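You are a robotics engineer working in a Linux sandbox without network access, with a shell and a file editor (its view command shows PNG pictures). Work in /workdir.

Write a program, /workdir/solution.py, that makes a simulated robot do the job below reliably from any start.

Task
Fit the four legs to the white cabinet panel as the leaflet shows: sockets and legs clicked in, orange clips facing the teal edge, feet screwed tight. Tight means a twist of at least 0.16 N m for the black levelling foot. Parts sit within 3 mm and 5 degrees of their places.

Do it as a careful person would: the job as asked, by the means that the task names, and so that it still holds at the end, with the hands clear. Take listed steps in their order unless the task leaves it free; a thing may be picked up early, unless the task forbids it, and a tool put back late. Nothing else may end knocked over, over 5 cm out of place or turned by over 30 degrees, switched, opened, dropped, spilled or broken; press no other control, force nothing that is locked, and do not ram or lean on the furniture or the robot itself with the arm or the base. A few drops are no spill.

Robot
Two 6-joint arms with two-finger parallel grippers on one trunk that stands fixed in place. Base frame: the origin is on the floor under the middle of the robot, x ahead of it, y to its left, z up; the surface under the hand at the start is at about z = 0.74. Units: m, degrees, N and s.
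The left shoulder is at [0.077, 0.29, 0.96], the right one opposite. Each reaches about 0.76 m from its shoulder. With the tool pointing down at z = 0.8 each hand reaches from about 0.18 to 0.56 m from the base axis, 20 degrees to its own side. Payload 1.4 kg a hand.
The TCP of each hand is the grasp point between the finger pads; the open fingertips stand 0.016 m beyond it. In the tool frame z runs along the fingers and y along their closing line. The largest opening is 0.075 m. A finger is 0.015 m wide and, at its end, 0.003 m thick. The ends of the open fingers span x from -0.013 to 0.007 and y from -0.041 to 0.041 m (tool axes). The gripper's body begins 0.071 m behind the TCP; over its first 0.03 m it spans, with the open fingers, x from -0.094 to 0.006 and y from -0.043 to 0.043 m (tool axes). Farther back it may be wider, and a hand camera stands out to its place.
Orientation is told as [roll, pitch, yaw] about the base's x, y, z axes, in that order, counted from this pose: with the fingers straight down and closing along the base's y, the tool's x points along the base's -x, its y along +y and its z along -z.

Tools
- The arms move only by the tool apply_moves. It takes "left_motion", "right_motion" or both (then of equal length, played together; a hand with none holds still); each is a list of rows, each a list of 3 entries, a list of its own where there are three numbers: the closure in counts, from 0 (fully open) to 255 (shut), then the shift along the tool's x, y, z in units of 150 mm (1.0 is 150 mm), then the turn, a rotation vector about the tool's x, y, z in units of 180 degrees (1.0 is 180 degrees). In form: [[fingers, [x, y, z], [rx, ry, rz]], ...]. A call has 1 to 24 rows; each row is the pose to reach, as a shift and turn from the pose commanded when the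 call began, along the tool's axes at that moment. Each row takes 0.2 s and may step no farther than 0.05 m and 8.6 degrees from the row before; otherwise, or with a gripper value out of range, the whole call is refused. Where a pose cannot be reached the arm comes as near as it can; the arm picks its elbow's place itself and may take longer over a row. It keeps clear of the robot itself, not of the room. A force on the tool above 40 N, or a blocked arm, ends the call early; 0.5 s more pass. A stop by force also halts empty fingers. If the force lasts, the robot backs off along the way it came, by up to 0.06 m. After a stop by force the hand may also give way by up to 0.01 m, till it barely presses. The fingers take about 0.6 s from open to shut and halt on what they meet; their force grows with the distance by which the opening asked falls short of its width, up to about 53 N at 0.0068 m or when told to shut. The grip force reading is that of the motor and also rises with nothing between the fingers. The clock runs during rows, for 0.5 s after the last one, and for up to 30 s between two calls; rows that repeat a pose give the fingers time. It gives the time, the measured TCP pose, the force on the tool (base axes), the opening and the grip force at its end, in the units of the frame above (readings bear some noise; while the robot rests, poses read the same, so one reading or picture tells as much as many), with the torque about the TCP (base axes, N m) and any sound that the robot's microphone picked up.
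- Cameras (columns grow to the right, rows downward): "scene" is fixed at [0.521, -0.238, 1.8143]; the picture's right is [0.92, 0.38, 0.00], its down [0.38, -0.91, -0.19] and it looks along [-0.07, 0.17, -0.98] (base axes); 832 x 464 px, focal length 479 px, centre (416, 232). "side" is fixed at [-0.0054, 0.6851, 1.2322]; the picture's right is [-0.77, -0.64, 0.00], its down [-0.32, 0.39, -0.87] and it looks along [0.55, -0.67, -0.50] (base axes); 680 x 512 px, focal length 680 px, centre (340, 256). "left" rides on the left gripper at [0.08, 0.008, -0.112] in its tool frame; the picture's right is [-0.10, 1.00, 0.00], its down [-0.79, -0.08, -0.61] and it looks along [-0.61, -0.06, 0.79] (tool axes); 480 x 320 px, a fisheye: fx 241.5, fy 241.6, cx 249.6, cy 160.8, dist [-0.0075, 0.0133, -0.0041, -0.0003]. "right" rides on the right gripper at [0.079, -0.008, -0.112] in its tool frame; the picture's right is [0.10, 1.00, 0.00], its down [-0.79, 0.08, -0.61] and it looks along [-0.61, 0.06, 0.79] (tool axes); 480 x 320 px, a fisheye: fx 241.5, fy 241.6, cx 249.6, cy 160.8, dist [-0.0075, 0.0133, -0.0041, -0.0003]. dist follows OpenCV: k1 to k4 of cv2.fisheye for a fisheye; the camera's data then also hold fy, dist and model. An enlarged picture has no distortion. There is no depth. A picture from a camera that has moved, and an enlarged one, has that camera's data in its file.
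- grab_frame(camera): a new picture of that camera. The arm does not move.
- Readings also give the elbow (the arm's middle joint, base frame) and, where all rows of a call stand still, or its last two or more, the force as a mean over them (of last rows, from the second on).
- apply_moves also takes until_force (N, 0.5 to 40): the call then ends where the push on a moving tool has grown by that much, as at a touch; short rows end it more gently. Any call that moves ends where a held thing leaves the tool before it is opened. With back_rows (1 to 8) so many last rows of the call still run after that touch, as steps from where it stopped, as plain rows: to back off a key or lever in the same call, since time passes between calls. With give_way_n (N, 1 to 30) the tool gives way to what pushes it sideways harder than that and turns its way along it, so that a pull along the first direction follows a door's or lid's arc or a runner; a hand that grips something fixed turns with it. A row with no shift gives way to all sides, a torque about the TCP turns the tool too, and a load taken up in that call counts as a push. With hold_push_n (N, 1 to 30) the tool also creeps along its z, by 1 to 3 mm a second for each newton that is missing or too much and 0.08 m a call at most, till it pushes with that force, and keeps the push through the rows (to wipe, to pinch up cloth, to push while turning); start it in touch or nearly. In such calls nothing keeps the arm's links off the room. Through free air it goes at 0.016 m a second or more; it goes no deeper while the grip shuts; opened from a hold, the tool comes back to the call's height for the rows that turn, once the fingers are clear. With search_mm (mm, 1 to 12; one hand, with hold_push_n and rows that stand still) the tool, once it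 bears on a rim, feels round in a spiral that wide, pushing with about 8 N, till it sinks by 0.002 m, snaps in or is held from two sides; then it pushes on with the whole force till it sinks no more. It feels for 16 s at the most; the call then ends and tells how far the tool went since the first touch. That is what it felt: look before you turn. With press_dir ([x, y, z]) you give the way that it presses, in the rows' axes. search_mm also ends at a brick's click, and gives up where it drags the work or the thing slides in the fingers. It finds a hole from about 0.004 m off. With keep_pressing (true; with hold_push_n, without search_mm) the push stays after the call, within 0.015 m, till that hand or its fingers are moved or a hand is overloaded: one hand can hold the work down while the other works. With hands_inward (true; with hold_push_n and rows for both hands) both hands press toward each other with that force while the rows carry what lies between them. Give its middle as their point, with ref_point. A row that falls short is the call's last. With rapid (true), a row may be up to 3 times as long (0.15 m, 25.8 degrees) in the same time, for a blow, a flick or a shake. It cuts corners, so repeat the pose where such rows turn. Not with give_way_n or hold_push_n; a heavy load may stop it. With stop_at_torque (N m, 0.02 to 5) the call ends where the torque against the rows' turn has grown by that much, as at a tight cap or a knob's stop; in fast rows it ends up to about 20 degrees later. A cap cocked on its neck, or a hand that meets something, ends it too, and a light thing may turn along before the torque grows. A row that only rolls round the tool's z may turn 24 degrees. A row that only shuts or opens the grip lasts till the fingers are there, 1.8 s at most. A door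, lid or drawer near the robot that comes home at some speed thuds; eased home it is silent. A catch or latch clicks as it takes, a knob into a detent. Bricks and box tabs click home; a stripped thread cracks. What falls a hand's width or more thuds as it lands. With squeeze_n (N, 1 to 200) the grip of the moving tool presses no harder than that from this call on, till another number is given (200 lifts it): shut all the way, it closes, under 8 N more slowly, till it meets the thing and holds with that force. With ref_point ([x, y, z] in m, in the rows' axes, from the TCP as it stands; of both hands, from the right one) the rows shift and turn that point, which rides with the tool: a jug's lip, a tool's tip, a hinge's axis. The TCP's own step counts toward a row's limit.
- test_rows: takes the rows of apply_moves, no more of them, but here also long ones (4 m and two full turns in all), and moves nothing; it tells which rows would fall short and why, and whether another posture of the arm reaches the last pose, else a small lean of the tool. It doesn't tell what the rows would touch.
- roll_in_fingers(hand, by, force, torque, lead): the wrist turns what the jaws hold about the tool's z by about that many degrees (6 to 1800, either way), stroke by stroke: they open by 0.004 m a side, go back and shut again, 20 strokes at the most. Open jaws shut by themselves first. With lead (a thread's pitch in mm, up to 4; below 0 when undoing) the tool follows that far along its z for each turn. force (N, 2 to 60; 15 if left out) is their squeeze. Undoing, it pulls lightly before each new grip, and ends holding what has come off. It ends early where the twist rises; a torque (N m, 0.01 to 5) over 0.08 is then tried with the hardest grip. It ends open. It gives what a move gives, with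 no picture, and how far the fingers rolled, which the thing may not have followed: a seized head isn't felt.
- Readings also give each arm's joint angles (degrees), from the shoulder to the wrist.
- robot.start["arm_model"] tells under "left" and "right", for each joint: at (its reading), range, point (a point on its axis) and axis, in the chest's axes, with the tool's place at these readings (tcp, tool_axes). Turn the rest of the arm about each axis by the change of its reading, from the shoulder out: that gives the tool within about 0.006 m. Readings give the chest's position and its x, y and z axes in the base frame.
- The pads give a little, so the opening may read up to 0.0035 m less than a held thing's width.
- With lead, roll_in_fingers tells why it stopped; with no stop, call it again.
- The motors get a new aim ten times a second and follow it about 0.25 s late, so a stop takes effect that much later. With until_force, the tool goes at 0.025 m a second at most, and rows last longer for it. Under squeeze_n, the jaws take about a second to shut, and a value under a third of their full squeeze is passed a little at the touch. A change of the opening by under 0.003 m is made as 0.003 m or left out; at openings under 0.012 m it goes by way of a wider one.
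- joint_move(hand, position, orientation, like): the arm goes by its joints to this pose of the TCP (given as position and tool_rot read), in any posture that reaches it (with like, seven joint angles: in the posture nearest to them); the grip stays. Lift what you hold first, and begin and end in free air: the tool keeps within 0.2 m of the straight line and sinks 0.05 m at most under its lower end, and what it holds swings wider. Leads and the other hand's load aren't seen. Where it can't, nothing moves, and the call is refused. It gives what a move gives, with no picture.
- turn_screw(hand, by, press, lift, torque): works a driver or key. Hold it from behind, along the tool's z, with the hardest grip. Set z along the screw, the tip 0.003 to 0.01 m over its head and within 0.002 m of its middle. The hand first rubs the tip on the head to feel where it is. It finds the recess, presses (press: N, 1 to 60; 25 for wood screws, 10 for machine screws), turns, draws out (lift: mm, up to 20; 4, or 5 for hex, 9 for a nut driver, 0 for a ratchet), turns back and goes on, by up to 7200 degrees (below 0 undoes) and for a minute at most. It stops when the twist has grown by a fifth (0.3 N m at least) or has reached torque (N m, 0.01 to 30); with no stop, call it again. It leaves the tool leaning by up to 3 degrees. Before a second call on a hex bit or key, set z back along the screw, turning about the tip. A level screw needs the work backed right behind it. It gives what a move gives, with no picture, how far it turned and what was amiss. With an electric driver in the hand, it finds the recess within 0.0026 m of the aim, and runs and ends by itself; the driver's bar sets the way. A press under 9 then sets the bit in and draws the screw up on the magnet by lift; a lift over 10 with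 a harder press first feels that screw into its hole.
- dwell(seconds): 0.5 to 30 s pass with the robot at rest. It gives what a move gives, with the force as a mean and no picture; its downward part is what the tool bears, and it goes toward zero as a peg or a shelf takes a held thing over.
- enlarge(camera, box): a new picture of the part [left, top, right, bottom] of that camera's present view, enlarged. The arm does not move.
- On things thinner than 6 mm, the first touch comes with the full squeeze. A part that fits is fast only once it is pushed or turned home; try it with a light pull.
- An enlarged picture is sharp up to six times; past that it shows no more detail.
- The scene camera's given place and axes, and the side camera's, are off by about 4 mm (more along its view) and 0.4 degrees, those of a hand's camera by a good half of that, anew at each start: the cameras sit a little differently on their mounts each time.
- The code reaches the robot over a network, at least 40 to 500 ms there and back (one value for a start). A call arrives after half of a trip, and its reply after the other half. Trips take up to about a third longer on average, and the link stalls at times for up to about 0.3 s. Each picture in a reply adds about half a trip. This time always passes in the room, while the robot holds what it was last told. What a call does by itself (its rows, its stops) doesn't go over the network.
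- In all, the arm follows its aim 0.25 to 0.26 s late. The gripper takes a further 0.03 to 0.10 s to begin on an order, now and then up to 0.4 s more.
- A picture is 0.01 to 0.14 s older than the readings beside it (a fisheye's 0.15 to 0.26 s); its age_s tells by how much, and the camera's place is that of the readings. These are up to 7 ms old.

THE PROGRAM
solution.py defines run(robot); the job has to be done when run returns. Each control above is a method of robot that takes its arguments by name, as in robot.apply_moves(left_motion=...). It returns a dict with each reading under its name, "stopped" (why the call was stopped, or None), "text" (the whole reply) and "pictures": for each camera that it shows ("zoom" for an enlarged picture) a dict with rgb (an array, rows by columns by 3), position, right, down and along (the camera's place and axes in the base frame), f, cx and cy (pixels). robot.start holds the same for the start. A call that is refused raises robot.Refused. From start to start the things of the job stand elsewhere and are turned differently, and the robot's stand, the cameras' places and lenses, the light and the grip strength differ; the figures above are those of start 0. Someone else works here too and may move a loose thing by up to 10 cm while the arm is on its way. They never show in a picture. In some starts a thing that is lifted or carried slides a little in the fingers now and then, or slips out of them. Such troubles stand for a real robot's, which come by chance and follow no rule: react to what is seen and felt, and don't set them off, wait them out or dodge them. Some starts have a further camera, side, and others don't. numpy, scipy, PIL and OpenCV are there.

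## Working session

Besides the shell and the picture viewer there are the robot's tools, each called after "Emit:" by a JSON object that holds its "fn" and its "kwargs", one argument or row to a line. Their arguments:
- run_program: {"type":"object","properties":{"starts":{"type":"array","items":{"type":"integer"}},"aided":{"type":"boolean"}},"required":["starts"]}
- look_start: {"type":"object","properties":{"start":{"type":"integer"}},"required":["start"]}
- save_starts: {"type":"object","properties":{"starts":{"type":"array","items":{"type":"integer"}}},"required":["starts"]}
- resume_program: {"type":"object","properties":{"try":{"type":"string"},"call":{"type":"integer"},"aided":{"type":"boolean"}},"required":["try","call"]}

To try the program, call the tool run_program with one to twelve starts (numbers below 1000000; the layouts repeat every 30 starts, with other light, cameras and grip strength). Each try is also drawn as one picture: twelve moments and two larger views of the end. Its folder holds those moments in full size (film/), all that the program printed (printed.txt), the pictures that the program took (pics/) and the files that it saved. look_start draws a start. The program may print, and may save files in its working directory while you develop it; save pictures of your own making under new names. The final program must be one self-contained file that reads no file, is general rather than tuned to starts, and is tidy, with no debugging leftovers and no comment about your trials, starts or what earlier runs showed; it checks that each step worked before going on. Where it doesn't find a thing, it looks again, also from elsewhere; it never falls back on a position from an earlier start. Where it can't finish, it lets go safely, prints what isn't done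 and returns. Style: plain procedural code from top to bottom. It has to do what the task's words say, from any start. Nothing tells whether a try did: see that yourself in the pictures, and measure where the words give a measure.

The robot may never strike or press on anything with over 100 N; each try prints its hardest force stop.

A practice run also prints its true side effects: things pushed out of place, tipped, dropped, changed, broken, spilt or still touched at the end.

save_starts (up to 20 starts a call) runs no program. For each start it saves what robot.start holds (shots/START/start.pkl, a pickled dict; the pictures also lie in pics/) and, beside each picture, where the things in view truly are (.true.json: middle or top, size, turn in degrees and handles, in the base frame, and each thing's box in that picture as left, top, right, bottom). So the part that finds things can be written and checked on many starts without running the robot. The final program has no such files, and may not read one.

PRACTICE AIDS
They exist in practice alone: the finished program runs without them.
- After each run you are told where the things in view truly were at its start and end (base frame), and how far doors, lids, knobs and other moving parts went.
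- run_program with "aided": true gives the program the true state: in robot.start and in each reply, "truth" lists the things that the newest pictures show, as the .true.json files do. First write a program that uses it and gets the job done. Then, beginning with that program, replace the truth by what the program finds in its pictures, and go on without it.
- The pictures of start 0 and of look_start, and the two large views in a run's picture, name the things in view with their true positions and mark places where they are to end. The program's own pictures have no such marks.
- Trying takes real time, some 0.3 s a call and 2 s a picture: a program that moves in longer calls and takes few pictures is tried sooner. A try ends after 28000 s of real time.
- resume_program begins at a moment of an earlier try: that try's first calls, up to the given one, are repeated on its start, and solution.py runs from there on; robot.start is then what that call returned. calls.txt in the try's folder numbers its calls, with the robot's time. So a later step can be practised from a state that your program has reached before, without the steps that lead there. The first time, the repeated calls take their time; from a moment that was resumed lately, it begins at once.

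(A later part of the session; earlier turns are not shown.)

```bash
cd /workdir; grep -v "   push" runs/027_start0/log.txt | cut -c1-180 | head -130; tail -qn1 runs/027*/log.txt
```

```text
3    dwell
5 STEP () t 4
12 survey cffffllllssss panel [458.7 -32.9] 179.8 off [ 3.7 -2.8  0. ]
12 STEP ('left',) t 16
33 calibrate left [1.8 0.5 1.1 1.4 1.1 1.1 1.  1.1 1.5 0.6]
33 STEP ('right',) t 36
39    dwell
41    dwell
43    dwell
45    dwell
48    dwell
52    dwell
54    dwell
56    dwell
58    dwell
61    dwell
63    dwell
65    dwell
67    dwell
70    dwell
72    dwell
74    dwell
76    dwell
79    dwell
81    dwell
83    dwell
85    dwell
88    dwell
90    dwell
92    dwell
94    dwell
97    dwell
99    dwell
101    dwell
103    dwell
106    dwell
108    dwell
110    dwell
112    dwell
115    dwell
117    dwell
119    dwell
121    dwell
121 calibrate right [1.2 0.8 0.9 0.9 1.2 1.2 0.5 0.6 1.  2.2]
121 STEP ('socket', 0) t 90
121  plan left 0.5 [425.9 188.7 765. ] tilt 2 
126   look_at share 1.00 found 113 moved [ 0.1 -0.5  0.4] 2deg err[1.3 0.  1.4] tilt 0/0
133   shut 0.0426 tilt 23
136   in_hand share 1.00 found 69 moved [-0.2 -0.5 -0.7] [ 0.2  2.9 -0.1] err[1.  1.1 1.8] tilt 3/0
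138   in_hand share 1.00 found 69 moved [-0.3  0.   0.3] [ 0.  -0.1 -0. ] err[-0.2 -2.7  1.4] tilt 0/3
139   at_hole share 1.00 found 82 moved [ 0.5 -2.7 -0.3] [ 0.1  0.1 -0. ]
142   enters True [-2.3  0.6 -5.6] tilt 25
145    !  ['heard: snap']
146   seated [0.  1.8 0.8]
148 STEP ('socket', 1) t 120
148  plan right 0.3 [ 442.9 -249.7  765.8] tilt 1 
153   look_at share 1.00 found 99 moved [-1.1  0.3  0.6] 1deg err[-1.9  0.4  2.4] tilt 2/0
159   shut 0.0423 tilt 2
162   in_hand share 1.00 found 61 moved [-0.2  1.8  0.9] [-0.7  1.4 -0.1] err[-1.6  1.5  1.6] tilt 0/0
164   in_hand share 1.00 found 61 moved [-0.2 -0.4 -0. ] [ 0.1 -0.1 -0. ] err[-1.   1.3  0.8] tilt 0/0
165   at_hole share 1.00 found 43 moved [ 0.   0.8 -0.3] [0.1 0.1 0.1]
170   enters True [ 0.2 -0.5 -6. ] tilt 1
173    !  ['heard: snap']
174   seated [-0.2  0.2  0.5]
176 STEP ('socket', 2) t 157
176  plan right 0.8 [ 586.8 -245.9  761.5] tilt 27 
179    dwell
181    dwell
183    dwell
185    dwell
185   look_at share 0.99 found 121 moved [ 1.2 -0.9  0.1] 3deg err[ 0.3 -1.   1.6] tilt 30/29
192   shut 0.0426 tilt 15
196    dwell
198    dwell
200    dwell
202    dwell
202   in_hand share 0.90 found 80 moved [ 1.8  0.4 -1.2] [ 0.   0.3 -0. ] err[-1.3  0.6  2.6] tilt 30/29
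204   in_hand share 0.90 found 80 moved [ 0.8  0.7 -0.3] [-0.2 -0.8  0.2] err[-3.4  0.8  1.6] tilt 1/1
205   at_hole share 1.00 found 114 moved [-1.4  0.1  0.7] [ 0.1 -0.3 -0.2]
211   enters True [-2.6  0.2 -5.6] tilt 44
214    !  ['heard: snap']
215   seated [-1.9  0.3  1.8]
217 STEP ('socket', 3) t 202
217  plan left 1.2 [578.3 197.9 761.2] tilt 27 
222   look_at share 0.95 found 121 moved [ 3.6 -0.9  0.2] 3deg err[ 5.2 -1.2  1.4] tilt 30/29
229   shut 0.042 tilt 23
232   in_hand share 0.88 found 94 moved [-0.   0.  -1.5] [-1.3  0.2  1.7] err[ 2.7 -2.3  1.3] tilt 30/29
235   in_hand share 0.85 found 129 moved [ 0.2 -0.3  3.1] [-0.3  1.7  0.5] err[-4.3  0.3 -0.7] tilt 2/1
236   at_hole share 1.00 found 94 moved [-3.6  1.   0.4] [-0.1  0.3 -0.2]
240   enters True [ 0.5  1.8 -9.4] tilt 55
242    !  ['heard: snap']
243   seated [ 0.4 -0.1 -0.6]
245 STEP ('leg', 0) t 242
245  plan left 1.2 [307.  319.5 754.7] tilt 89 
248   look_at share 0.80 found 123 moved [5.3 3.  1.1] 2deg err[ 6.6  4.3 -0.2] tilt 90/90
252   shut 0.0311 tilt 23
255   in_hand share 1.00 found 64 moved [ 0.3 -0.7 -0.7] [0.2 0.8 0.6] err[6.2 3.2 0.9] tilt 90/90
258   in_hand share 0.71 found 52 moved [-4.7 -1.2 -2.4] [  0.  -15.2   0. ] err[-5.2 -4.7 -7.3] tilt 16/1
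259   at_hole share 0.00 found 0 moved [0. 0. 0.] [ 0.  0. -0.]
259 PRINT Setback: the panel is not where it was.
259       via persist > fit_part > insert > look_at_hole
263    dwell
264   in_hand share 0.97 found 66 moved [5.3 1.  4.4] [-0.2 14.1 -0.6] err[-3.2 -0.8 -3.1] tilt 76/75
280 survey cffffllll panel [458.6 -32.8] 179.6 off [ 3.6 -2.8  0. ]
280 STEP ('leg', 0) t 284
280  plan left 1.5 [308.  192.1 755.4] tilt 90 
282   look_at share 0.88 found 132 moved [ 3.3  1.2 -0.9] 0deg err[ 3.7  2.  -1.5] tilt 89/90
289   shut 0.0311 tilt 14
292   in_hand share 0.92 found 95 moved [-0.8 -0.  -0.6] [-0.3  1.5  0.9] err[ 4.3  3.4 -0.8] tilt 91/90
295   in_hand share 0.93 found 96 moved [ 0.3 -0.6  0.1] [ 0.  -1.4 -0.1] err[-1.4 -2.1  0. ] tilt 1/0
296   at_hole share 1.00 found 66 moved [-3.4 -1.3 -1.2] [-0.1  0.3 -0.4] | socket 0.92 68 top [ 0.5 -1.8  0.9] tilt 0.2
301   enters False [ 0.9 -1.1 -2.4] tilt 75
307   enters False [-0.4  0.  -0.4] tilt 75
312   enters True [ 0.4 -0.3 -4.2] tilt 75
314   seated [ 1.1 -0.8  6.2]
319   at_hole share 1.00 found 84 moved [-1.5 -2.3 -0.4] [-0.1  0.3 -0.2] | leg 0.94 79 top [-0.1  1.4  1. ] tilt 1.4
323    !  ['heard: snap']
325 STEP ('leg', 1) t 342
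325  plan right 1.2 [ 475.8 -361.6  755. ] tilt 90 
332    dwell
334    dwell
336    dwell
338    dwell
338   look_at share 0.93 found 138 moved [ 0.2  1.6 -0.2] 1deg err[-0.6  1.8 -1.2] tilt 89/90
342   shut 0.0311 tilt 14
346    dwell
348    dwell
350    dwell
352    dwell
352   in_hand share 0.96 found 93 moved [ 0.8 -0.3 -0.5] [-0.2  1.3  0.8] err[-1.2  2.4  0.4] tilt 91/90
464 END t 486
420 END t 440
455 END t 532
```

```bash
cd /workdir; ls; wc -l src/*; cat mk.sh; cat ed.py; cat src/a_core.py
```

```text
dev_base.py
ed.py
errmodel.py
exp.py
kin_test.py
lagan.py
lib0.py
mk.sh
mk_layouts.py
mk_layouts2.py
offl.py
pics
plansim.py
pnp0.py
runs
sheet.py
shots
solution.py
src
start0
t1.py
t2.py
t3.py
t4.py
t5.py
t6.py
t7.py
t8.py
t9.py
truth.py
v
  318 src/a_core.py
  110 src/b_shapes.py
  342 src/c_vision.py
  321 src/d_plan.py
  550 src/e_job.py
  149 src/z_dev.py
 1790 total
#!/bin/bash
# mk.sh [python lines]: dev build;  mk.sh final: plain build
cd /workdir
if [ "$1" = final ]; then cat src/[a-y]_*.py > solution.py; else cat src/[a-z]_*.py > solution.py; echo "$1" >> solution.py; fi
python -c "import ast;ast.parse(open('solution.py').read())" && wc -l solution.py
import re
def sub(path, old, new, count=1):
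    path='/workdir/src/'+path; s=open(path).read()
    assert s.count(old)>=1, (path, old[:60]); assert count!=1 or s.count(old)==1, ('many',old[:60])
    open(path,'w').write(s.replace(old,new))
def func(path, name, new):
    path='/workdir/src/'+path; s=open(path).read()
    m=re.search(r'^def '+name+r'\(.*?(?=\n\n\n|\n?\Z)', s, re.S|re.M); assert m, name
    s=s[:m.start()]+new.strip('\n')+s[m.end():] if new.strip() else s[:m.start()]+s[m.end()+3:]
    open(path,'w').write(s)
"""Fit four legs to the cabinet panel: sockets, legs, clips, feet.

Poses are 4 x 4 matrices in the base frame; lengths are in m and angles in rad.
"""
import cv2
import numpy as np
from scipy.optimize import least_squares
from scipy.spatial.transform import Rotation

DEG = np.pi / 180
TABLE, TABLE_WIDTH = 0.74, 0.794
UP = np.array([0.0, 0.0, 1.0])
HANDS = ("left", "right")

# What the program knows at present; run() fills these in.
JOB = {}
ARM = {}


class Setback(Exception):
    """A step did not work out and has to be tried anew."""


# ---------------------------------------------------------------- poses

def shift(x=0.0, y=0.0, z=0.0):
    steps = np.stack(np.broadcast_arrays(x, y, z), -1)
    pose = np.tile(np.eye(4), steps.shape[:-1] + (1, 1))
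    pose[..., :3, 3] = steps
    return pose


def spin(axis, angle):
    i, j = {"x": (1, 2), "y": (2, 0), "z": (0, 1)}[axis]
    pose = np.tile(np.eye(4), np.shape(angle) + (1, 1))
    pose[..., i, i] = pose[..., j, j] = np.cos(angle)
    pose[..., j, i] = np.sin(angle)
    pose[..., i, j] = -np.sin(angle)
    return pose


def pose_of(vector):
    """The pose for a shift and a rotation vector."""
    pose = shift(*vector[:3])
    pose[:3, :3] = Rotation.from_rotvec(vector[3:]).as_matrix()
    return pose


def vector_of(pose):
    return np.concatenate([pose[..., :3, 3], Rotation.from_matrix(pose[..., :3, :3]).as_rotvec()], -1)


def inverse(pose):
    return np.linalg.inv(pose)


def carry(pose, points):
    """Points given in a frame, seen from outside it."""
    return np.asarray(points) @ np.swapaxes(pose[..., :3, :3], -1, -2) + (
        pose[..., None, :3, 3] if np.ndim(points) > 1 else pose[..., :3, 3])


def length(vectors):
    return np.linalg.norm(vectors, axis=-1)


def unit(vectors):
    return vectors / np.maximum(length(vectors), 1e-12)[..., None]


def wrap(angle):
    return (angle + np.pi) % (2 * np.pi) - np.pi


def heading(pose):
    return np.arctan2(pose[1, 0], pose[0, 0])


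def pointing(azimuth, tilt):
    """Fingers down, then swung toward the azimuth by tilt, which lowers the hand's camera."""
    return spin("z", azimuth) @ spin("y", np.pi - tilt)


# ---------------------------------------------------------------- the arms

SHOULDER = {"left": np.array([0.06, 0.3, 0.96]), "right": np.array([0.06, -0.3, 0.96])}
SHOULDER_LINK, UPPER_ARM, FOREARM, WRIST_LINK, ELBOW_BEND = 0.02, 0.264, 0.2523, 0.074, 13.76 * DEG
TOOL = shift(0.044, 0, 0.1663)
JOINT_AXES = (2, 1, 1, 1, 0, 2)
JOINT_LOW = np.array([-140, -84, 24, -85, -85, -115]) * DEG
JOINT_HIGH = np.array([140, 114, 171, 85, 85, 115]) * DEG
LINK_MASS = np.array([1.47, 0.98, 0.47, 0.4, 0.7])
STIFFNESS = np.array([80.0, 80.0, 80.0, 10.0, 10.0, 10.0])
SAG = np.array([0.03, 0.03, 0.1, 0.28, 0.25, 0.2]) * DEG
FRICTION = np.array([0.12, 0.38, 0.3, 0.28, 0.2, 0.17]) * DEG
# Spread of an arm's errors: joint zeros, sag, place of the shoulder, place of the camera.
ERROR_SPREAD = np.concatenate([
    np.array([1, 1, 1, 4, 2, 4]) * DEG, np.array([0.001, 0.02, 0.04, 0.08, 0.08, 0.001]) * DEG,
    [0.015, 0.01, 0.01, 0.5 * DEG, DEG, 0.01 * DEG], [0.002, 0.002, 0.004], [0.25 * DEG] * 3])
FULL_GAP = 0.075


def links(hand, q):
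    """The frames of the six joints and of the tool."""
    q = np.moveaxis(q, -1, 0)
    steps = [shift(*SHOULDER[hand]) @ spin("z", q[0]), shift(SHOULDER_LINK) @ spin("y", q[1]),
             shift(z=UPPER_ARM) @ spin("y", q[2] - ELBOW_BEND), shift(z=FOREARM) @ spin("y", q[3] + ELBOW_BEND),
             shift(z=WRIST_LINK) @ spin("x", q[4]), spin("z", q[5]), TOOL]
    frames = [steps[0]]
    for step in steps[1:]:
        frames.append(frames[-1] @ step)
    return np.stack(frames, -3)


def joints(hand, tool):
    """Joint angles for tool poses; out of reach, the elbow comes out straight and so beyond its range."""
    x, y, z = np.moveaxis((tool @ inverse(TOOL))[..., :3, 3] - SHOULDER[hand], -1, 0)
    pan = np.arctan2(y, x)
    turned = spin("z", -pan) @ tool
    pitch = np.arctan2(turned[..., 0, 2], turned[..., 2, 2]) % (2 * np.pi)
    wrist = spin("y", -pitch) @ turned
    out, up = np.hypot(x, y) - SHOULDER_LINK - WRIST_LINK * np.sin(pitch), z - WRIST_LINK * np.cos(pitch)
    elbow = np.arccos(np.clip((out**2 + up**2 - UPPER_ARM**2 - FOREARM**2) / (2 * UPPER_ARM * FOREARM), -1, 1))
    lift = np.arctan2(out, up) - np.arctan2(FOREARM * np.sin(elbow), UPPER_ARM + FOREARM * np.cos(elbow))
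    return np.stack([pan, lift, elbow + ELBOW_BEND, pitch - lift - elbow - ELBOW_BEND,
                     np.arctan2(-wrist[..., 1, 2], wrist[..., 2, 2]),
                     np.arctan2(-wrist[..., 0, 1], wrist[..., 0, 0])], -1)


def slack(q):
    """How far the joints are from the ends of their ranges."""
    return np.minimum(q - JOINT_LOW, JOINT_HIGH - q).min(-1)


def torques(frames, point, force):
    """Joint torques from a force at a point."""
    axes = np.stack([frames[..., j, :3, axis] for j, axis in enumerate(JOINT_AXES)], -2)
    return (axes * np.cross(point[..., None, :] - frames[..., :6, :3, 3], force)).sum(-1)


def sag(hand, q, errors):
    frames = links(hand, q)
    at, tool = frames[..., :3, 3], frames[..., 5, :, :]
    middles = [(at[..., k, :] + at[..., k + 1, :]) / 2 for k in (1, 2, 3)]
    middles += [carry(tool, (0, 0, 0.02)), carry(tool, (0.012, 0, 0.08))]
    load = sum(torques(frames, middle, -9.81 * mass * UP) * (np.arange(6) <= k + 1)
               for k, (middle, mass) in enumerate(zip(middles, LINK_MASS)))
    return load * (SAG + errors[6:12])


def mount(hand, errors):
    return shift(*SHOULDER[hand]) @ pose_of(errors[12:18]) @ shift(*-SHOULDER[hand])


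def true_links(hand, q, errors=None):
    """Where the arm truly is when its motors read q."""
    errors = ARM[hand]["errors"] if errors is None else errors
    return mount(hand, errors) @ links(hand, q + errors[:6] + sag(hand, q, errors))


def motor_angles(hand, tool, force=None):
    """What to tell the motors so that the tool truly gets there and presses with that force."""
    errors = ARM[hand]["errors"]
    q = joints(hand, inverse(mount(hand, errors)) @ tool)
    aim = np.where((q[..., 2:3] > ELBOW_BEND + 1e-6), q - errors[:6] - sag(hand, q, errors), 0.0)
    if force is not None:
        frames = links(hand, q)
        aim = aim + torques(frames, frames[..., 6, :3, 3], force) * (1 / STIFFNESS + SAG)
    return aim


# ---------------------------------------------------------------- talking to the robot

def ask(control, **arguments):
    """Call the robot and keep its latest readings and what it heard."""
    reply = getattr(JOB["robot"], control)(**arguments)
    if "left_position" in reply:
        JOB["readings"] = reply
    JOB["snaps"] += "snap" in str(reply.get("heard", ""))
    return reply


def reading(hand, name):
    return np.array(JOB["readings"][f"{hand}_{name}"])


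def read_pose(hand):
    pose = shift(*reading(hand, "position"))
    pose[:3, :3] = Rotation.from_euler("xyz", reading(hand, "tool_rot"), degrees=True).as_matrix()
    return pose @ pointing(0, 0)


def read_angles(hand):
    return joints(hand, read_pose(hand))


def tool_pose(hand):
    return true_links(hand, read_angles(hand))[6]


def small_steps(hand, waypoints, pace):
    """Joint angles, one set a row, along straight lines in joint space through the waypoints."""
    rows, last = [], ARM[hand]["aim"]
    for q in waypoints:
        poses = links(hand, np.linspace(last, q, 13))[:, 6]
        moves = vector_of(inverse(poses[:-1]) @ poses[1:])
        count = 12 * max(length(moves[:, :3]).max() / 0.047, length(moves[:, 3:]).max() / (8.2 * DEG)) / pace
        rows += list(np.linspace(last, q, max(int(np.ceil(count)), 1) + 1)[1:])
        last = q
    return rows


def drive(hand, waypoints, pace=1.0, rest=0, **options):
    """Move through the waypoints (motor angles). Returns why the arm stopped early, or None."""
    arm = ARM[hand]
    todo = small_steps(hand, np.clip(waypoints, JOINT_LOW, JOINT_HIGH), pace)
    todo += todo[-1:] * rest
    while todo:
        moves = vector_of(inverse(links(hand, arm["aim"])[6]) @ links(hand, np.array(todo[:24]))[:, 6])
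        count = int(np.argmax(np.append(length(moves[:, 3:]) > 170 * DEG, True)))
        rows = [[arm["fingers"], (move[:3] / 0.15).tolist(), (move[3:] / np.pi).tolist()] for move in moves[:count]]
        reply = ask("apply_moves", **{hand + "_motion": rows}, **options)
        if reply["stopped"]:
            arm["aim"] = read_angles(hand)
            return reply["stopped"]
        if any("out of reach" in key for key in reply):
            joint_move(hand, np.clip(read_angles(hand), JOINT_LOW + DEG / 4, JOINT_HIGH - DEG / 4))
            return "out of reach"
        arm["aim"], todo = todo[count - 1], todo[count:]
    return None


def move(hand, waypoints, pace=1.0, rest=0):
    trouble = drive(hand, waypoints, pace, rest)
    if trouble:
        raise Setback(f"the {hand} arm stopped: {trouble}")


def set_fingers(hand, gap):
    """Open to that gap, or with 0 shut with the full force."""
    counts = int(round(255 * (1 - gap / FULL_GAP)))
    if counts != ARM[hand]["fingers"]:
        ARM[hand]["fingers"] = counts
        drive(hand, [ARM[hand]["aim"]], rest=3)


def gap_of(hand):
    return float(reading(hand, "finger_gap"))


def joint_move(hand, q):
    pose = links(hand, q)[6]
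    angles = Rotation.from_matrix((pose @ pointing(0, 0))[:3, :3]).as_euler("xyz", degrees=True)
    reply = ask("joint_move", hand=hand, position=pose[:3, 3].tolist(), orientation=angles.tolist())
    ARM[hand]["aim"] = read_angles(hand) if reply["stopped"] else q


# ---------------------------------------------------------------- pictures

def camera_pose(picture):
    pose = shift(*picture["position"])
    pose[:3, :3] = np.array([picture["right"], picture["down"], picture["along"]]).T
    return pose


def view_of(picture, pose):
    return {"rgb": np.asarray(picture["rgb"], np.float32), "pose": pose, "f": picture["f"],
            "centre": np.array([picture["cx"], picture["cy"]]), "hidden": []}


def project(view, points):
    seen = carry(inverse(view["pose"]), points)
    return seen[..., :2] / np.maximum(seen[..., 2:], 1e-3) * view["f"] + view["centre"]


def sample(image, pixels):
    """Image values at pixel positions of shape (rows, columns, 2)."""
    pixels = (pixels - 0.5).astype(np.float32)
    return cv2.remap(image, pixels[..., 0], pixels[..., 1], cv2.INTER_LINEAR, borderMode=cv2.BORDER_REPLICATE)


def within(view, pixels, margin=2):
    return ((pixels > margin) & (pixels < np.array(view["rgb"].shape[1::-1]) - margin)).all(-1)


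def scene_view(box=None):
    if box is None:
        picture = ask("grab_frame", camera="scene")["pictures"]["scene"]
    else:
        picture = ask("enlarge", camera="scene", box=[int(round(edge)) for edge in box])["pictures"]["zoom"]
    return view_of(picture, shift(z=JOB["scene_lift"]) @ camera_pose(picture))


def fisheye_pixels(hand, tool, points):
    lens = ARM[hand]["lens"]
    seen = carry(inverse(tool @ ARM[hand]["camera"]), points)
    return unit(seen[..., :2]) * np.arctan2(length(seen[..., :2]), seen[..., 2])[..., None] * lens[0] + lens[1:]


def hand_view(hand, points, margin=8):
    """An enlarged picture from the hand's camera that takes in these points, taken with the arm at rest."""
    arm = ARM[hand]
    for _ in range(4):
        tool = tool_pose(hand)
        pixels = fisheye_pixels(hand, tool, points)
        low = np.clip(pixels.min(0) - margin, (70, 0), (350, 240))
        high = np.clip(pixels.max(0) + margin, low + 80, (430, 320))
        picture = ask("enlarge", camera=hand, box=[int(edge) for edge in (*low, *high)])["pictures"]["zoom"]
        on_camera = inverse(read_pose(hand) @ arm["camera"]) @ camera_pose(picture)
        if length(on_camera[:3, 3]) < 0.0012:
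            break
        ask("dwell", seconds=1.0)
    view = view_of(picture, tool @ arm["camera"] @ pose_of(arm["errors"][18:]) @ on_camera)
    view["on_camera"] = on_camera
    for side in (-1, 1):
        finger = [(x, side * (gap_of(hand) / 2 + y), z) for x, z, thick in FINGER for y in (-0.002, thick + 0.002)]
        view["hidden"].append(project(view, carry(tool, finger)))
    return view
```

```bash
cd /workdir; cat src/b_shapes.py
```

```text
# ---------------------------------------------------------------- shapes

# Tubes round the z axis: inner radius, outer radius, bottom, top. Boxes: two opposite corners.
TUBES = {
    "socket": [(0, 0.0073, 0, 0.012), (0, 0.0275, 0.012, 0.016), (0.0175, 0.0217, 0.016, 0.040)],
    "leg": [(0, 0.016, 0, 0.064), (0, 0.0155, 0.064, 0.100)],
    "clip": [(0.0168, 0.022, 0, 0.016)],
    "foot": [(0.0168, 0.021, 0, 0.024), (0, 0.0278, 0.024, 0.034)],
    "shoulder": [(0, 0.05, -0.1, 0.06)],
    "mast": [(0, 0.06, 0.8, 1.8)],
}
BOXES = {
    "clip": [((0.021, -0.006, 0, 0.036, 0.006, 0.016)), ((0.036, -0.022, 0, 0.040, 0.022, 0.016))],
    "panel": [(-0.12, -0.15, -0.018, 0.126, 0.15, 0)],
    "rack": [(-0.032, -0.078, -0.016, 0.032, 0.078, 0)],
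    "leaflet": [(0, -0.21, -0.02, 0.3, 0.21, 0)],
    "beam": [(-0.08, -0.43, 0.80, 0.165, 0.43, 0.872)],
    "table": [(-2, -2, -1, 2, 2, 0)],
    "cabinet": [(0.1, -1, -0.5, 1.2, -0.015, 0.185)],
}
HEIGHT = {"socket": 0.040, "leg": 0.100, "clip": 0.016, "foot": 0.034, "panel": 0}
# The tilts at which a part can come to rest.
RESTS = {"socket": (0, 29, 104, 180), "leg": (90, 0), "clip": (0,), "foot": (0, 74, 180)}
# The panel's frame lies in the middle of its white top, with x toward the teal edge.
PANEL_TOP = TABLE + 0.018
HOLES = np.array([(x, y, 0) for x in (-0.075, 0.075) for y in (-0.105, 0.105)])
# Corners of a finger in the tool frame: x, z and its thickness there.
FINGER = ((0.008, 0.018, 0.003), (-0.009, 0.018, 0.003), (0.008, -0.072, 0.024), (-0.094, -0.052, 0.024))


def circle(radius, z, count):
    angles = np.arange(count) * 2 * np.pi / count
    return np.stack([radius * np.cos(angles), radius * np.sin(angles), np.full(count, z)], -1)


def box_corners(box):
    return np.array([(box[i], box[j], box[k]) for i in (0, 3) for j in (1, 4) for k in (2, 5)])


def hull_points(kind, count=12):
    """Points that span a thing."""
    rings = [circle(outer, z, count) for _, outer, *ends in TUBES.get(kind, []) for z in ends]
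    return np.concatenate(rings + [box_corners(box) for box in BOXES.get(kind, [])])


def middle(kind, pose):
    return carry(pose, (0, 0, HEIGHT[kind] / 2))


def distance(kind, points):
    """How far points in a thing's own frame lie outside it."""
    radius, z = np.hypot(points[..., 0], points[..., 1]), points[..., 2]
    excesses = [np.stack([np.maximum(radius - outer, (inner or -1) - radius), np.maximum(low - z, z - high)], -1)
                for inner, outer, low, high in TUBES.get(kind, [])]
    excesses += [np.maximum(np.array(box[:3]) - points, points - box[3:]) for box in BOXES.get(kind, [])]
    return np.min([length(np.maximum(excess, 0)) + np.minimum(excess.max(-1), 0) for excess in excesses], 0)


def first_hit(kind, eye, rays):
    """How far unit rays from the eye go till they meet a thing, in its own frame."""
    rays = np.where(np.abs(rays) < 1e-9, 1e-9, rays)
    flat = (rays[:, :2] ** 2).sum(1)
    nearest = -rays[:, :2] @ eye[:2] / flat
    passing = eye[:2] @ eye[:2] - nearest**2 * flat
    hits = []
    for inner, outer, low, high in TUBES.get(kind, []):
        bore, body = (np.sqrt(np.maximum(radius**2 - passing, 0) / flat) for radius in (inner, outer - 5e-5))
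        ends = (np.array([[low + 5e-5], [high - 5e-5]]) - eye[2]) / rays[:, 2]
        enter, leave = np.maximum(ends.min(0), nearest - body), np.minimum(ends.max(0), nearest + body)
        enter = np.where(np.abs(enter - nearest) < bore, nearest + bore, enter)
        hits.append(np.where(enter < leave, enter, np.inf))
    for box in BOXES.get(kind, []):
        ends = (np.reshape(box, (2, 1, 3)) + [[[5e-5]], [[-5e-5]]] - eye) / rays
        enter, leave = ends.min(0).max(1), ends.max(0).min(1)
        hits.append(np.where(enter < leave, enter, np.inf))
    return np.min(hits, 0)


def lines(ends, spacing):
    """Points and directions along straight edges."""
    points, ways = [], []
    for start, end in np.array(ends, float).reshape(-1, 2, 3):
        count = max(int(length(end - start) / spacing), 1)
        points.append(start + (end - start) * (np.arange(count)[:, None] + 0.5) / count)
        ways.append(np.tile(unit(end - start), (count, 1)))
    return points, ways


def edges(kind, eye, spacing):
    """Points and directions along a thing's sharp edges and, as seen from the eye, its round sides."""
    if kind == "panel":
        corners = [(-0.12, -0.15, 0), (0.12, -0.15, 0), (0.12, 0.15, 0), (-0.12, 0.15, 0)]
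        points, ways = lines([(corners[k - 1], corners[k]) for k in range(4)], spacing)
        ring = circle(0.0077, 0, 20)
        return points + [hole + ring for hole in HOLES], ways + [unit(np.cross(ring, UP))] * 4
    ends, rings = [], []
    for inner, outer, low, high in TUBES.get(kind, []):
        rings += [circle(radius, z, int(2 * np.pi * radius / spacing))
                  for radius in (inner, outer) for z in (low, high)
                  if radius and not any(other[1] > outer and z in other[2:] for other in TUBES[kind])]
        for side in (-1, 1):
            angle = np.arctan2(eye[1], eye[0]) + side * np.arccos(outer / max(length(eye[:2]), outer))
            ends += [(outer * np.cos(angle), outer * np.sin(angle), z) for z in (low, high)]
    for box in BOXES.get(kind, []):
        corners = box_corners(box)
        ends += [corners[n] for k in range(8) for bit in (1, 2, 4) if not k & bit for n in (k, k + bit)]
    points, ways = lines(ends, spacing)
    return points + rings, ways + [unit(np.cross(UP, ring)) for ring in rings]
```

```bash
cd /workdir; cat src/c_vision.py
```

```text
# ---------------------------------------------------------------- fitting shapes to pictures

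def tones(view, kind):
    """Three images: one that is higher on this kind of thing than around it, the brightness, and their scale."""
    key = kind if kind in ("panel", "clip") else "grey"
    if key not in view:
        rgb = cv2.GaussianBlur(view["rgb"], (0, 0), 0.6)
        mix = {"panel": (0.3, 0, 0.7), "clip": (1.6, -2.4, 0), "grey": (-2.5, 0, 1.6)}[key]
        view[key] = rgb @ np.float32(mix), rgb.sum(2), cv2.blur(rgb.mean(2), (7, 7)) + 25
    return view[key]


def hide(view, things):
    """Leave out of later fits the parts of the picture that these things cover."""
    outlines = view["hidden"] + [project(view, carry(thing["pose"], hull_points(thing["kind"]) * 1.04))
                                 for thing in things if carry(inverse(view["pose"]), thing["pose"][:3, 3])[2] > 0.05]
    mask = np.zeros(view["rgb"].shape[:2], np.uint8)
    for outline in outlines:
        cv2.fillConvexPoly(mask, cv2.convexHull(np.clip(outline, -3000, 3000).astype(np.int32)), 1)
    view["open"] = 1 - cv2.dilate(mask, np.ones((5, 5))).astype(np.float32)
    view["open"][[0, 1, -2, -1]] = view["open"][:, [0, 1, -2, -1]] = 0


def pixel_size(view, point):
    return length(point - view["pose"][:3, 3]) / view["f"]


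def visible_edges(view, kind, pose, spacing):
    """Edge points in view, their pixels, the normals there (outward on the outline) and which are outline."""
    eye = carry(inverse(pose), view["pose"][:3, 3])
    points, ways = map(np.concatenate, edges(kind, eye, spacing))
    rays = unit(points - eye)
    across = np.cross(rays, ways)
    keep, across = length(across) > 0.2, unit(across)
    outer = np.ones(len(points), bool)
    if kind != "panel":
        def free(offset):
            return np.isinf(first_hit(kind, eye, unit(points + offset * across - eye)))
        near = 3.5 * pixel_size(view, pose[:3, 3])
        ahead, behind = free(0.0001), free(-0.0002)
        outer = ahead != behind
        keep &= (first_hit(kind, eye, rays) > length(points - eye) - 0.0005) & (outer | ~(free(near) | free(-near)))
        across[behind] *= -1
    world = carry(pose, points[keep])
    pixels = project(view, world)
    normals = unit(project(view, carry(pose, (points + 1e-4 * ways)[keep])) - pixels)[:, ::-1] * (1, -1)
    outward = project(view, carry(pose, (points + 1e-4 * across)[keep])) - pixels
    normals *= np.sign((normals * outward).sum(1))[:, None]
    shown = carry(inverse(view["pose"]), world)[:, 2] > 0.03
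    return world[shown], pixels[shown], normals[shown], outer[keep][shown]


def edge_steps(view, kind, pixels, normals, outer, half):
    """The step in tone across each edge point, at several places of each."""
    steps = [sample(image, pixels - half * normals[:, None]) - sample(image, pixels + half * normals[:, None])
             for image in tones(view, kind)[:2]]
    return np.where(outer[:, None], steps[0], np.abs(steps[1])) * sample(view["open"], pixels)


def rough_match(view, kind, pose, reach):
    """Slide a thing level within reach to where the picture bears it out best. Returns the pose and its merit."""
    _, pixels, normals, outer = visible_edges(view, kind, pose, 0.005)
    if len(pixels) < 8:
        return pose, 0.0
    step = max(0.002, reach / 17)
    grid = np.arange(-reach, reach + 1e-6, step)
    slides = np.stack(np.meshgrid(grid, grid, [0.0]), -1).reshape(-1, 3)
    centre = middle(kind, pose)
    moved = pixels[:, None] + project(view, centre + slides) - project(view, centre)
    steps = edge_steps(view, kind, moved, normals, outer, max(0.8 * step / pixel_size(view, centre), 1.3))
    merits = (np.clip(steps / sample(tones(view, kind)[2], moved) / 0.35, -0.3, 1) - 0.3).sum(0)
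    return shift(*slides[merits.argmax()]) @ pose, merits.max()


def fit(view, kind, pose, spread, reaches, axes=np.eye(3)):
    """Refine a pose on the picture's edges, searching ever nearer (reaches, in m).

    The spread tells how far it may be off in shift and turn, along these axes. Returns the pose, the
    share of the visible outline that was found, how many points that makes, and a merit.
    """
    centre = middle(kind, pose)
    size, frame = pixel_size(view, centre), shift(*centre)
    frame[:3, :3] = axes
    start, change, prior = inverse(frame) @ pose, np.zeros(6), np.diag(1 / np.square(spread))
    result = {"kind": kind, "pose": pose, "share": 0.0, "found": 0.0, "merit": -1.0}
    for reach in reaches:
        reach = max(reach / size, 2.0)
        points, pixels, normals, outer = visible_edges(view, kind, pose, 0.004 if kind == "panel" else 0.002)
        if len(points) < 8:
            return result
        offsets = np.arange(-np.ceil(reach), np.ceil(reach) + 0.1, 0.5)
        places = pixels[:, None] + offsets[:, None] * normals[:, None]
        steps = np.maximum(edge_steps(view, kind, places, normals, outer, 1.0), 0)
        best = (np.sqrt(steps) * np.exp(-0.5 * (offsets / reach) ** 2)).argmax(1)
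        around = np.clip(best[:, None] + np.arange(-3, 4), 0, len(offsets) - 1)
        peaks = np.take_along_axis(steps, around, 1)
        strength = peaks.max(1) / sample(tones(view, kind)[2], pixels[:, None])[:, 0]
        peaks = np.maximum(peaks - 0.5 * peaks.max(1, keepdims=True), 0) + 1e-9
        misses = (peaks * offsets[around]).sum(1) / peaks.sum(1)
        shown = sample(view["open"], pixels[:, None])[:, 0] > 0.99
        trust = np.clip(strength / 0.12 - 0.5, 0, 1) * np.where(outer, 1, 0.3) * shown
        slopes = np.stack([((project(view, points + 1e-5 * axis) - pixels) * normals).sum(1) / 1e-5
                           for axis in axes.T], 1)
        slopes = np.hstack([slopes, np.cross(carry(inverse(frame), points) - change[:3], slopes)])
        step = np.zeros(6)
        for scale in (reach, reach / 2, reach / 3, reach / 4):
            weights = trust / (scale**2 + (misses - slopes @ step) ** 2)
            information = slopes.T * weights @ slopes / 3
            step = np.linalg.solve(information + prior, slopes.T * weights @ misses / 3 - prior @ change)
        change = change + step
        pose = frame @ pose_of(change) @ start
        found = trust * (np.abs(misses - slopes @ step) < max(0.0007 / size, 1.1))
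    outline = max((outer & shown).sum(), 1)
    merit = (found[outer].sum() - 0.5 * outline + (found / 0.3 - 0.45)[~outer & shown].sum() * 0.5)
    return {"kind": kind, "pose": pose, "share": found[outer].sum() / outline, "found": found[outer].sum(),
            "merit": merit}


# ---------------------------------------------------------------- finding things

def support(point):
    """The height of what lies under a point: the panel, a rack or the table."""
    for thing in JOB["fixtures"] + [JOB["panel"]]:
        local = carry(inverse(thing["pose"]), point) * (1, 1, 0)
        if thing["kind"] in ("panel", "rack") and distance(thing["kind"], local) <= 0:
            return thing["pose"][2, 3], thing["kind"]
    return TABLE, "table"


def resting(kind, point, tilt, azimuth):
    """The pose of a part that rests at that tilt with its middle over the point."""
    pose = spin("z", azimuth) @ spin("y", tilt * DEG) @ shift(z=-HEIGHT[kind] / 2)
    height, under = support(point)
    sunk = 0.012 if (kind, tilt, under) == ("socket", 0, "rack") else 0
    return shift(point[0], point[1], height - sunk - carry(pose, hull_points(kind))[:, 2].min()) @ pose


def on_ray(view, pixel, z):
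    """The point at height z that shows at this pixel."""
    ray = view["pose"][:3, :3] @ np.append((pixel - view["centre"]) / view["f"], 1)
    return view["pose"][:3, 3] + ray * (z - view["pose"][2, 3]) / min(ray[2], -1e-3)


def thread_first(view, leg):
    """Turn a leg's pose end for end if the ridges show on its other end."""
    eye = carry(inverse(leg), view["pose"][:3, 3])
    around, z = np.meshgrid(np.arctan2(eye[1], eye[0]) + np.linspace(-0.8, 0.8, 7), np.linspace(0.003, 0.031, 57),
                            indexing="ij")
    ridges = []
    for offset in (0, 0.066):
        pixels = project(view, carry(leg, np.stack([0.0155 * np.cos(around), 0.0155 * np.sin(around), z + offset], -1)))
        shades = np.diff(sample(tones(view, "leg")[1], pixels)) * sample(view["open"], pixels)[:, 1:]
        ridges.append(np.abs(shades @ (np.hanning(56) * np.exp(2j * np.pi * z[0, 1:] / 0.004))).mean())
    return leg @ shift(z=0.1) @ spin("y", np.pi) if ridges[0] > ridges[1] else leg


def match(view, kind, point, reach, spread, guesses=()):
    """The best fit of a part of this kind near the point, resting in any way or posed as guessed."""
    trials = []
    for tilt in RESTS[kind]:
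        turns = 24 if kind == "clip" else 1 if tilt % 180 == 0 else 18 if kind == "leg" else 12
        for azimuth in np.arange(turns) * (np.pi if kind == "leg" else 2 * np.pi) / turns:
            height = middle(kind, resting(kind, point, tilt, azimuth))[2]
            pose = resting(kind, on_ray(view, project(view, point), height), tilt, azimuth)
            trials.append((*rough_match(view, kind, pose, reach), tilt))
    trials.sort(key=lambda trial: -trial[1])
    tilts, reaches = [trial[2] for trial in trials], (0.004, 0.003, 0.002, 0.001, 0.001)
    parts = [fit(view, kind, rough_match(view, kind, pose, reach)[0], spread, reaches) for pose in guesses]
    for rank, (pose, _, tilt) in enumerate(trials):
        if rank < 2 or tilts.index(tilt) == rank and rank < 16:
            parts.append(fit(view, kind, pose, spread, reaches))
            parts[-1]["merit"] -= 18 * (tilt == 180)
    part = max(parts, key=lambda part: part["merit"])
    if kind == "leg":
        part["pose"] = thread_first(view, part["pose"])
    return part


def blobs(view, mask, smallest, largest):
    """Points on the table where the mask is thickest, within these radii."""
    depth = cv2.distanceTransform(mask.astype(np.uint8), cv2.DIST_L2, 5)
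    points = []
    while len(points) < 60:
        row, column = np.unravel_index(depth.argmax(), depth.shape)
        point = on_ray(view, np.array([column, row]) + 0.5, TABLE + 0.018)
        radius = depth[row, column]
        if radius < max(smallest / pixel_size(view, point), 2):
            break
        if radius * pixel_size(view, point) < largest:
            points.append(point)
        cv2.circle(depth, (int(column), int(row)), int(1.6 * radius) + 1, 0, -1)
    return points


def is_seen(part):
    return part["share"] > 0.55 and part["found"] > 45


def covers(thing, point):
    local = carry(inverse(thing["pose"]), point)
    return distance(thing["kind"], local) < 0.006 or thing["kind"] in RESTS and length(local - HEIGHT[thing["kind"]] / 2 * UP) < 0.025


def parts_in(view, known, spread):
    """The loose parts in a picture, beside those known already."""
    red, green, blue = cv2.split(np.log(cv2.GaussianBlur(view["rgb"], (0, 0), 1.2) + 10))
    wood = np.percentile(red - blue, 75)
    is_wood = np.abs(red - blue - wood) < 0.1
    grey = (red - blue < wood - 0.28) & (red < np.median(red[is_wood]) + 0.1) & (green - red < 0.2)
    orange = (red - green > np.median((red - green)[is_wood]) + 0.35).astype(np.uint8)
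    for contour in cv2.findContours(orange, cv2.RETR_EXTERNAL, cv2.CHAIN_APPROX_SIMPLE)[0]:
        cv2.drawContours(orange, [contour], 0, 1, -1)
    hide(view, known)
    found = []
    for kinds, mask in ((("clip",), orange), (("socket", "foot", "leg"), grey)):
        for point in blobs(view, mask * view["open"], 0.012, 0.036):
            if not on_table(point) or any(covers(part, point) for part in found):
                continue
            part = max((match(view, kind, point, 0.034 if kind == "leg" else 0.012, spread) for kind in kinds),
                       key=lambda part: part["merit"])
            if is_seen(part) and not any(covers(other, middle(part["kind"], part["pose"])) for other in found + known):
                found.append(part)
    return found


def find_board(view, likeness, corners, xs, ys, turns):
    """Where a flat thing with these corners stands out most among the places given: contrast and pose."""
    points, ways = map(np.concatenate, lines([(corners[k - 1], corners[k]) for k in range(4)], 0.03))
    inward = corners.mean(0) - points
    inward = 0.008 * unit(inward - ways * (inward * ways).sum(1, keepdims=True))
    x, y = (grid.ravel() for grid in np.meshgrid(xs, ys))
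    best = (-1.0, None)
    for turn in turns * DEG:
        poses = shift(x, y) @ spin("z", turn)
        inner, outer = (project(view, carry(poses, points + side * inward)) for side in (1, -1))
        steps = np.clip(sample(likeness, inner) - sample(likeness, outer), -0.2, 0.4) * within(view, outer)
        if steps.mean(1).max() > best[0]:
            best = steps.mean(1).max(), poses[steps.mean(1).argmax()]
    return best


def top_corners(kind):
    return box_corners(BOXES[kind][0])[[1, 3, 7, 5]]


def find_panel(view):
    """Find the white panel anywhere before the robot, and which of its long edges is the teal one."""
    corners = top_corners("panel") + PANEL_TOP * UP
    contrast, pose = find_board(view, np.log(tones(view, "panel")[0] + 25), corners, np.arange(0.25, 0.75, 0.008),
                                np.arange(-0.3, 0.3, 0.008), np.arange(0, 180, 4))
    pose = shift(z=PANEL_TOP) @ pose
    label = np.stack(np.meshgrid(np.linspace(0.095, 0.125, 9), np.linspace(-0.04, 0.04, 15), 0.0), -1)[:, :, 0]
    teal = [np.diff(np.log(sample(view["rgb"], project(view, carry(pose, label * (side, 1, 1)))) + 10))[..., 0].mean()
            for side in (1, -1)]
    move_panel(pose @ spin("z", np.pi * (teal[1] > teal[0])))
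    hide(view, JOB["fitted"])
    panel = fit(view, "panel", JOB["panel"]["pose"], (0.01, 0.01, 0.01, 0.003, 0.003, 0.1),
                (0.012, 0.008, 0.005, 0.003, 0.002, 0.001))
    if panel["share"] < 0.6 or abs(teal[1] - teal[0]) < 0.05:
        raise Setback("the panel is not to be seen")
    move_panel(panel["pose"])


def move_panel(pose):
    """Take this as the panel's pose, set level, with all that is fitted to it."""
    pose = shift(pose[0, 3], pose[1, 3], PANEL_TOP) @ spin("z", heading(pose))
    change = pose @ inverse(JOB["panel"]["pose"])
    for thing in JOB["fitted"] + [JOB["panel"]]:
        thing["pose"] = change @ thing["pose"]


def find_table(view):
    """The x of the table's front edge and the y of its left and right edges; it is darker beyond them."""
    x, y = JOB["panel"]["pose"][:2, 3]
    xs, ys = np.arange(x + 0.2, 0.12, -0.002), np.arange(y - 0.6, y + 0.6, 0.002)
    pixels = project(view, np.stack(np.meshgrid(xs, ys, TABLE, indexing="ij"), -1)[:, :, 0])
    green = np.ma.array(np.log(sample(view["rgb"], pixels)[..., 1] + 10), mask=sample(view["open"], pixels) < 0.99)

    def drops(image):
        steps = image[:, :-9] - np.ma.maximum(image[:, 3:-6], image[:, 9:])
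        return np.pad(np.clip(np.ma.median(steps, 0).filled(0), 0, 0.3) * (steps.count(0) > 40), (1, 8))

    span = round(TABLE_WIDTH / 0.002)
    right = np.argmax(drops(green[:200])[span:] + drops(green[:200, ::-1])[::-1][:-span])
    front = np.argmax(np.append(drops(green[:, right:right + span].T)[:-1] > 0.12, True))
    return xs[front], ys[right + span], ys[right]


def on_table(point, inset=-0.03):
    front, left, right = JOB["table"]
    return (point[..., 0] > front + inset) & (point[..., 0] < 0.9) & (
        point[..., 1] < left - inset) & (point[..., 1] > right + inset)


def find_fixtures(view):
    """The racks, the leaflet, the table, the cabinet along its right edge, and the robot's own trunk."""
    x, y = JOB["panel"]["pose"][:2, 3]
    fixtures = []
    red, green, blue = cv2.split(np.log(cv2.GaussianBlur(view["rgb"], (0, 0), 1.5) + 10))
    for side in (-1, 1):
        contrast, pose = find_board(view, green - blue, top_corners("rack") + (TABLE + 0.016) * UP,
                                    x + np.arange(-0.2, 0.2, 0.005), y + side * np.arange(0.14, 0.36, 0.005),
                                    np.arange(0, 180, 4))
        if contrast > 0.2:
            fixtures.append({"kind": "rack", "pose": shift(z=TABLE + 0.016) @ pose})
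    lean = shift(z=TABLE) @ spin("y", -60 * DEG)
    paper = cv2.morphologyEx(blue - red + 0.3 * blue, cv2.MORPH_CLOSE, np.ones((5, 5)))
    contrast, pose = find_board(view, paper, carry(lean, top_corners("leaflet")), x + np.arange(0.12, 0.42, 0.006),
                                y + np.arange(-0.25, 0.25, 0.008), np.arange(-24, 25, 2))
    fixtures.append({"kind": "leaflet", "pose": pose @ lean})
    hide(view, fixtures + [JOB["panel"]])
    JOB["table"] = find_table(view)
    places = [("table", TABLE * UP), ("cabinet", (0, JOB["table"][2], TABLE)), ("beam", 0 * UP), ("mast", 0 * UP)]
    places += [("shoulder", SHOULDER[hand]) for hand in HANDS]
    return fixtures + [{"kind": kind, "pose": shift(*place)} for kind, place in places]


def sharp_scene(whole):
    """The scene camera's picture, pieced together from enlarged ones where the work lies."""
    size = np.array(whole["rgb"].shape[1::-1])
    zoom = min((whole["pose"][2, 3] - TABLE) / whole["f"] / 0.001, 6)
    view = {"rgb": cv2.resize(whole["rgb"], None, fx=zoom, fy=zoom), "pose": whole["pose"], "f": whole["f"] * zoom,
            "centre": whole["centre"] * zoom, "hidden": []}
    points = np.stack(np.meshgrid(np.arange(0.1, 0.9, 0.02), np.arange(-0.7, 0.7, 0.02), TABLE), -1).reshape(-1, 3)
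    pixels = project(whole, points[on_table(points, -0.06)])
    pixels, tile = pixels[within(whole, pixels)], size / zoom
    low, high = pixels.min(0), pixels.max(0)
    starts = [np.linspace(first, max(last - span, first), int((last - first) / span) + 1)
              for first, last, span in zip(low, high, tile)]
    for corner in np.stack(np.meshgrid(*starts), -1).reshape(-1, 2):
        if ((pixels > corner) & (pixels < corner + tile)).all(1).any():
            paste(view, scene_view([*corner, *np.minimum(corner + tile, size)]))
    return view


def paste(view, piece):
    scale = view["f"] / piece["f"]
    offset = view["centre"] - 0.5 - scale * (piece["centre"] - 0.5)
    cv2.warpAffine(piece["rgb"], np.c_[scale * np.eye(2), offset], view["rgb"].shape[1::-1], view["rgb"],
                   borderMode=cv2.BORDER_TRANSPARENT)
```

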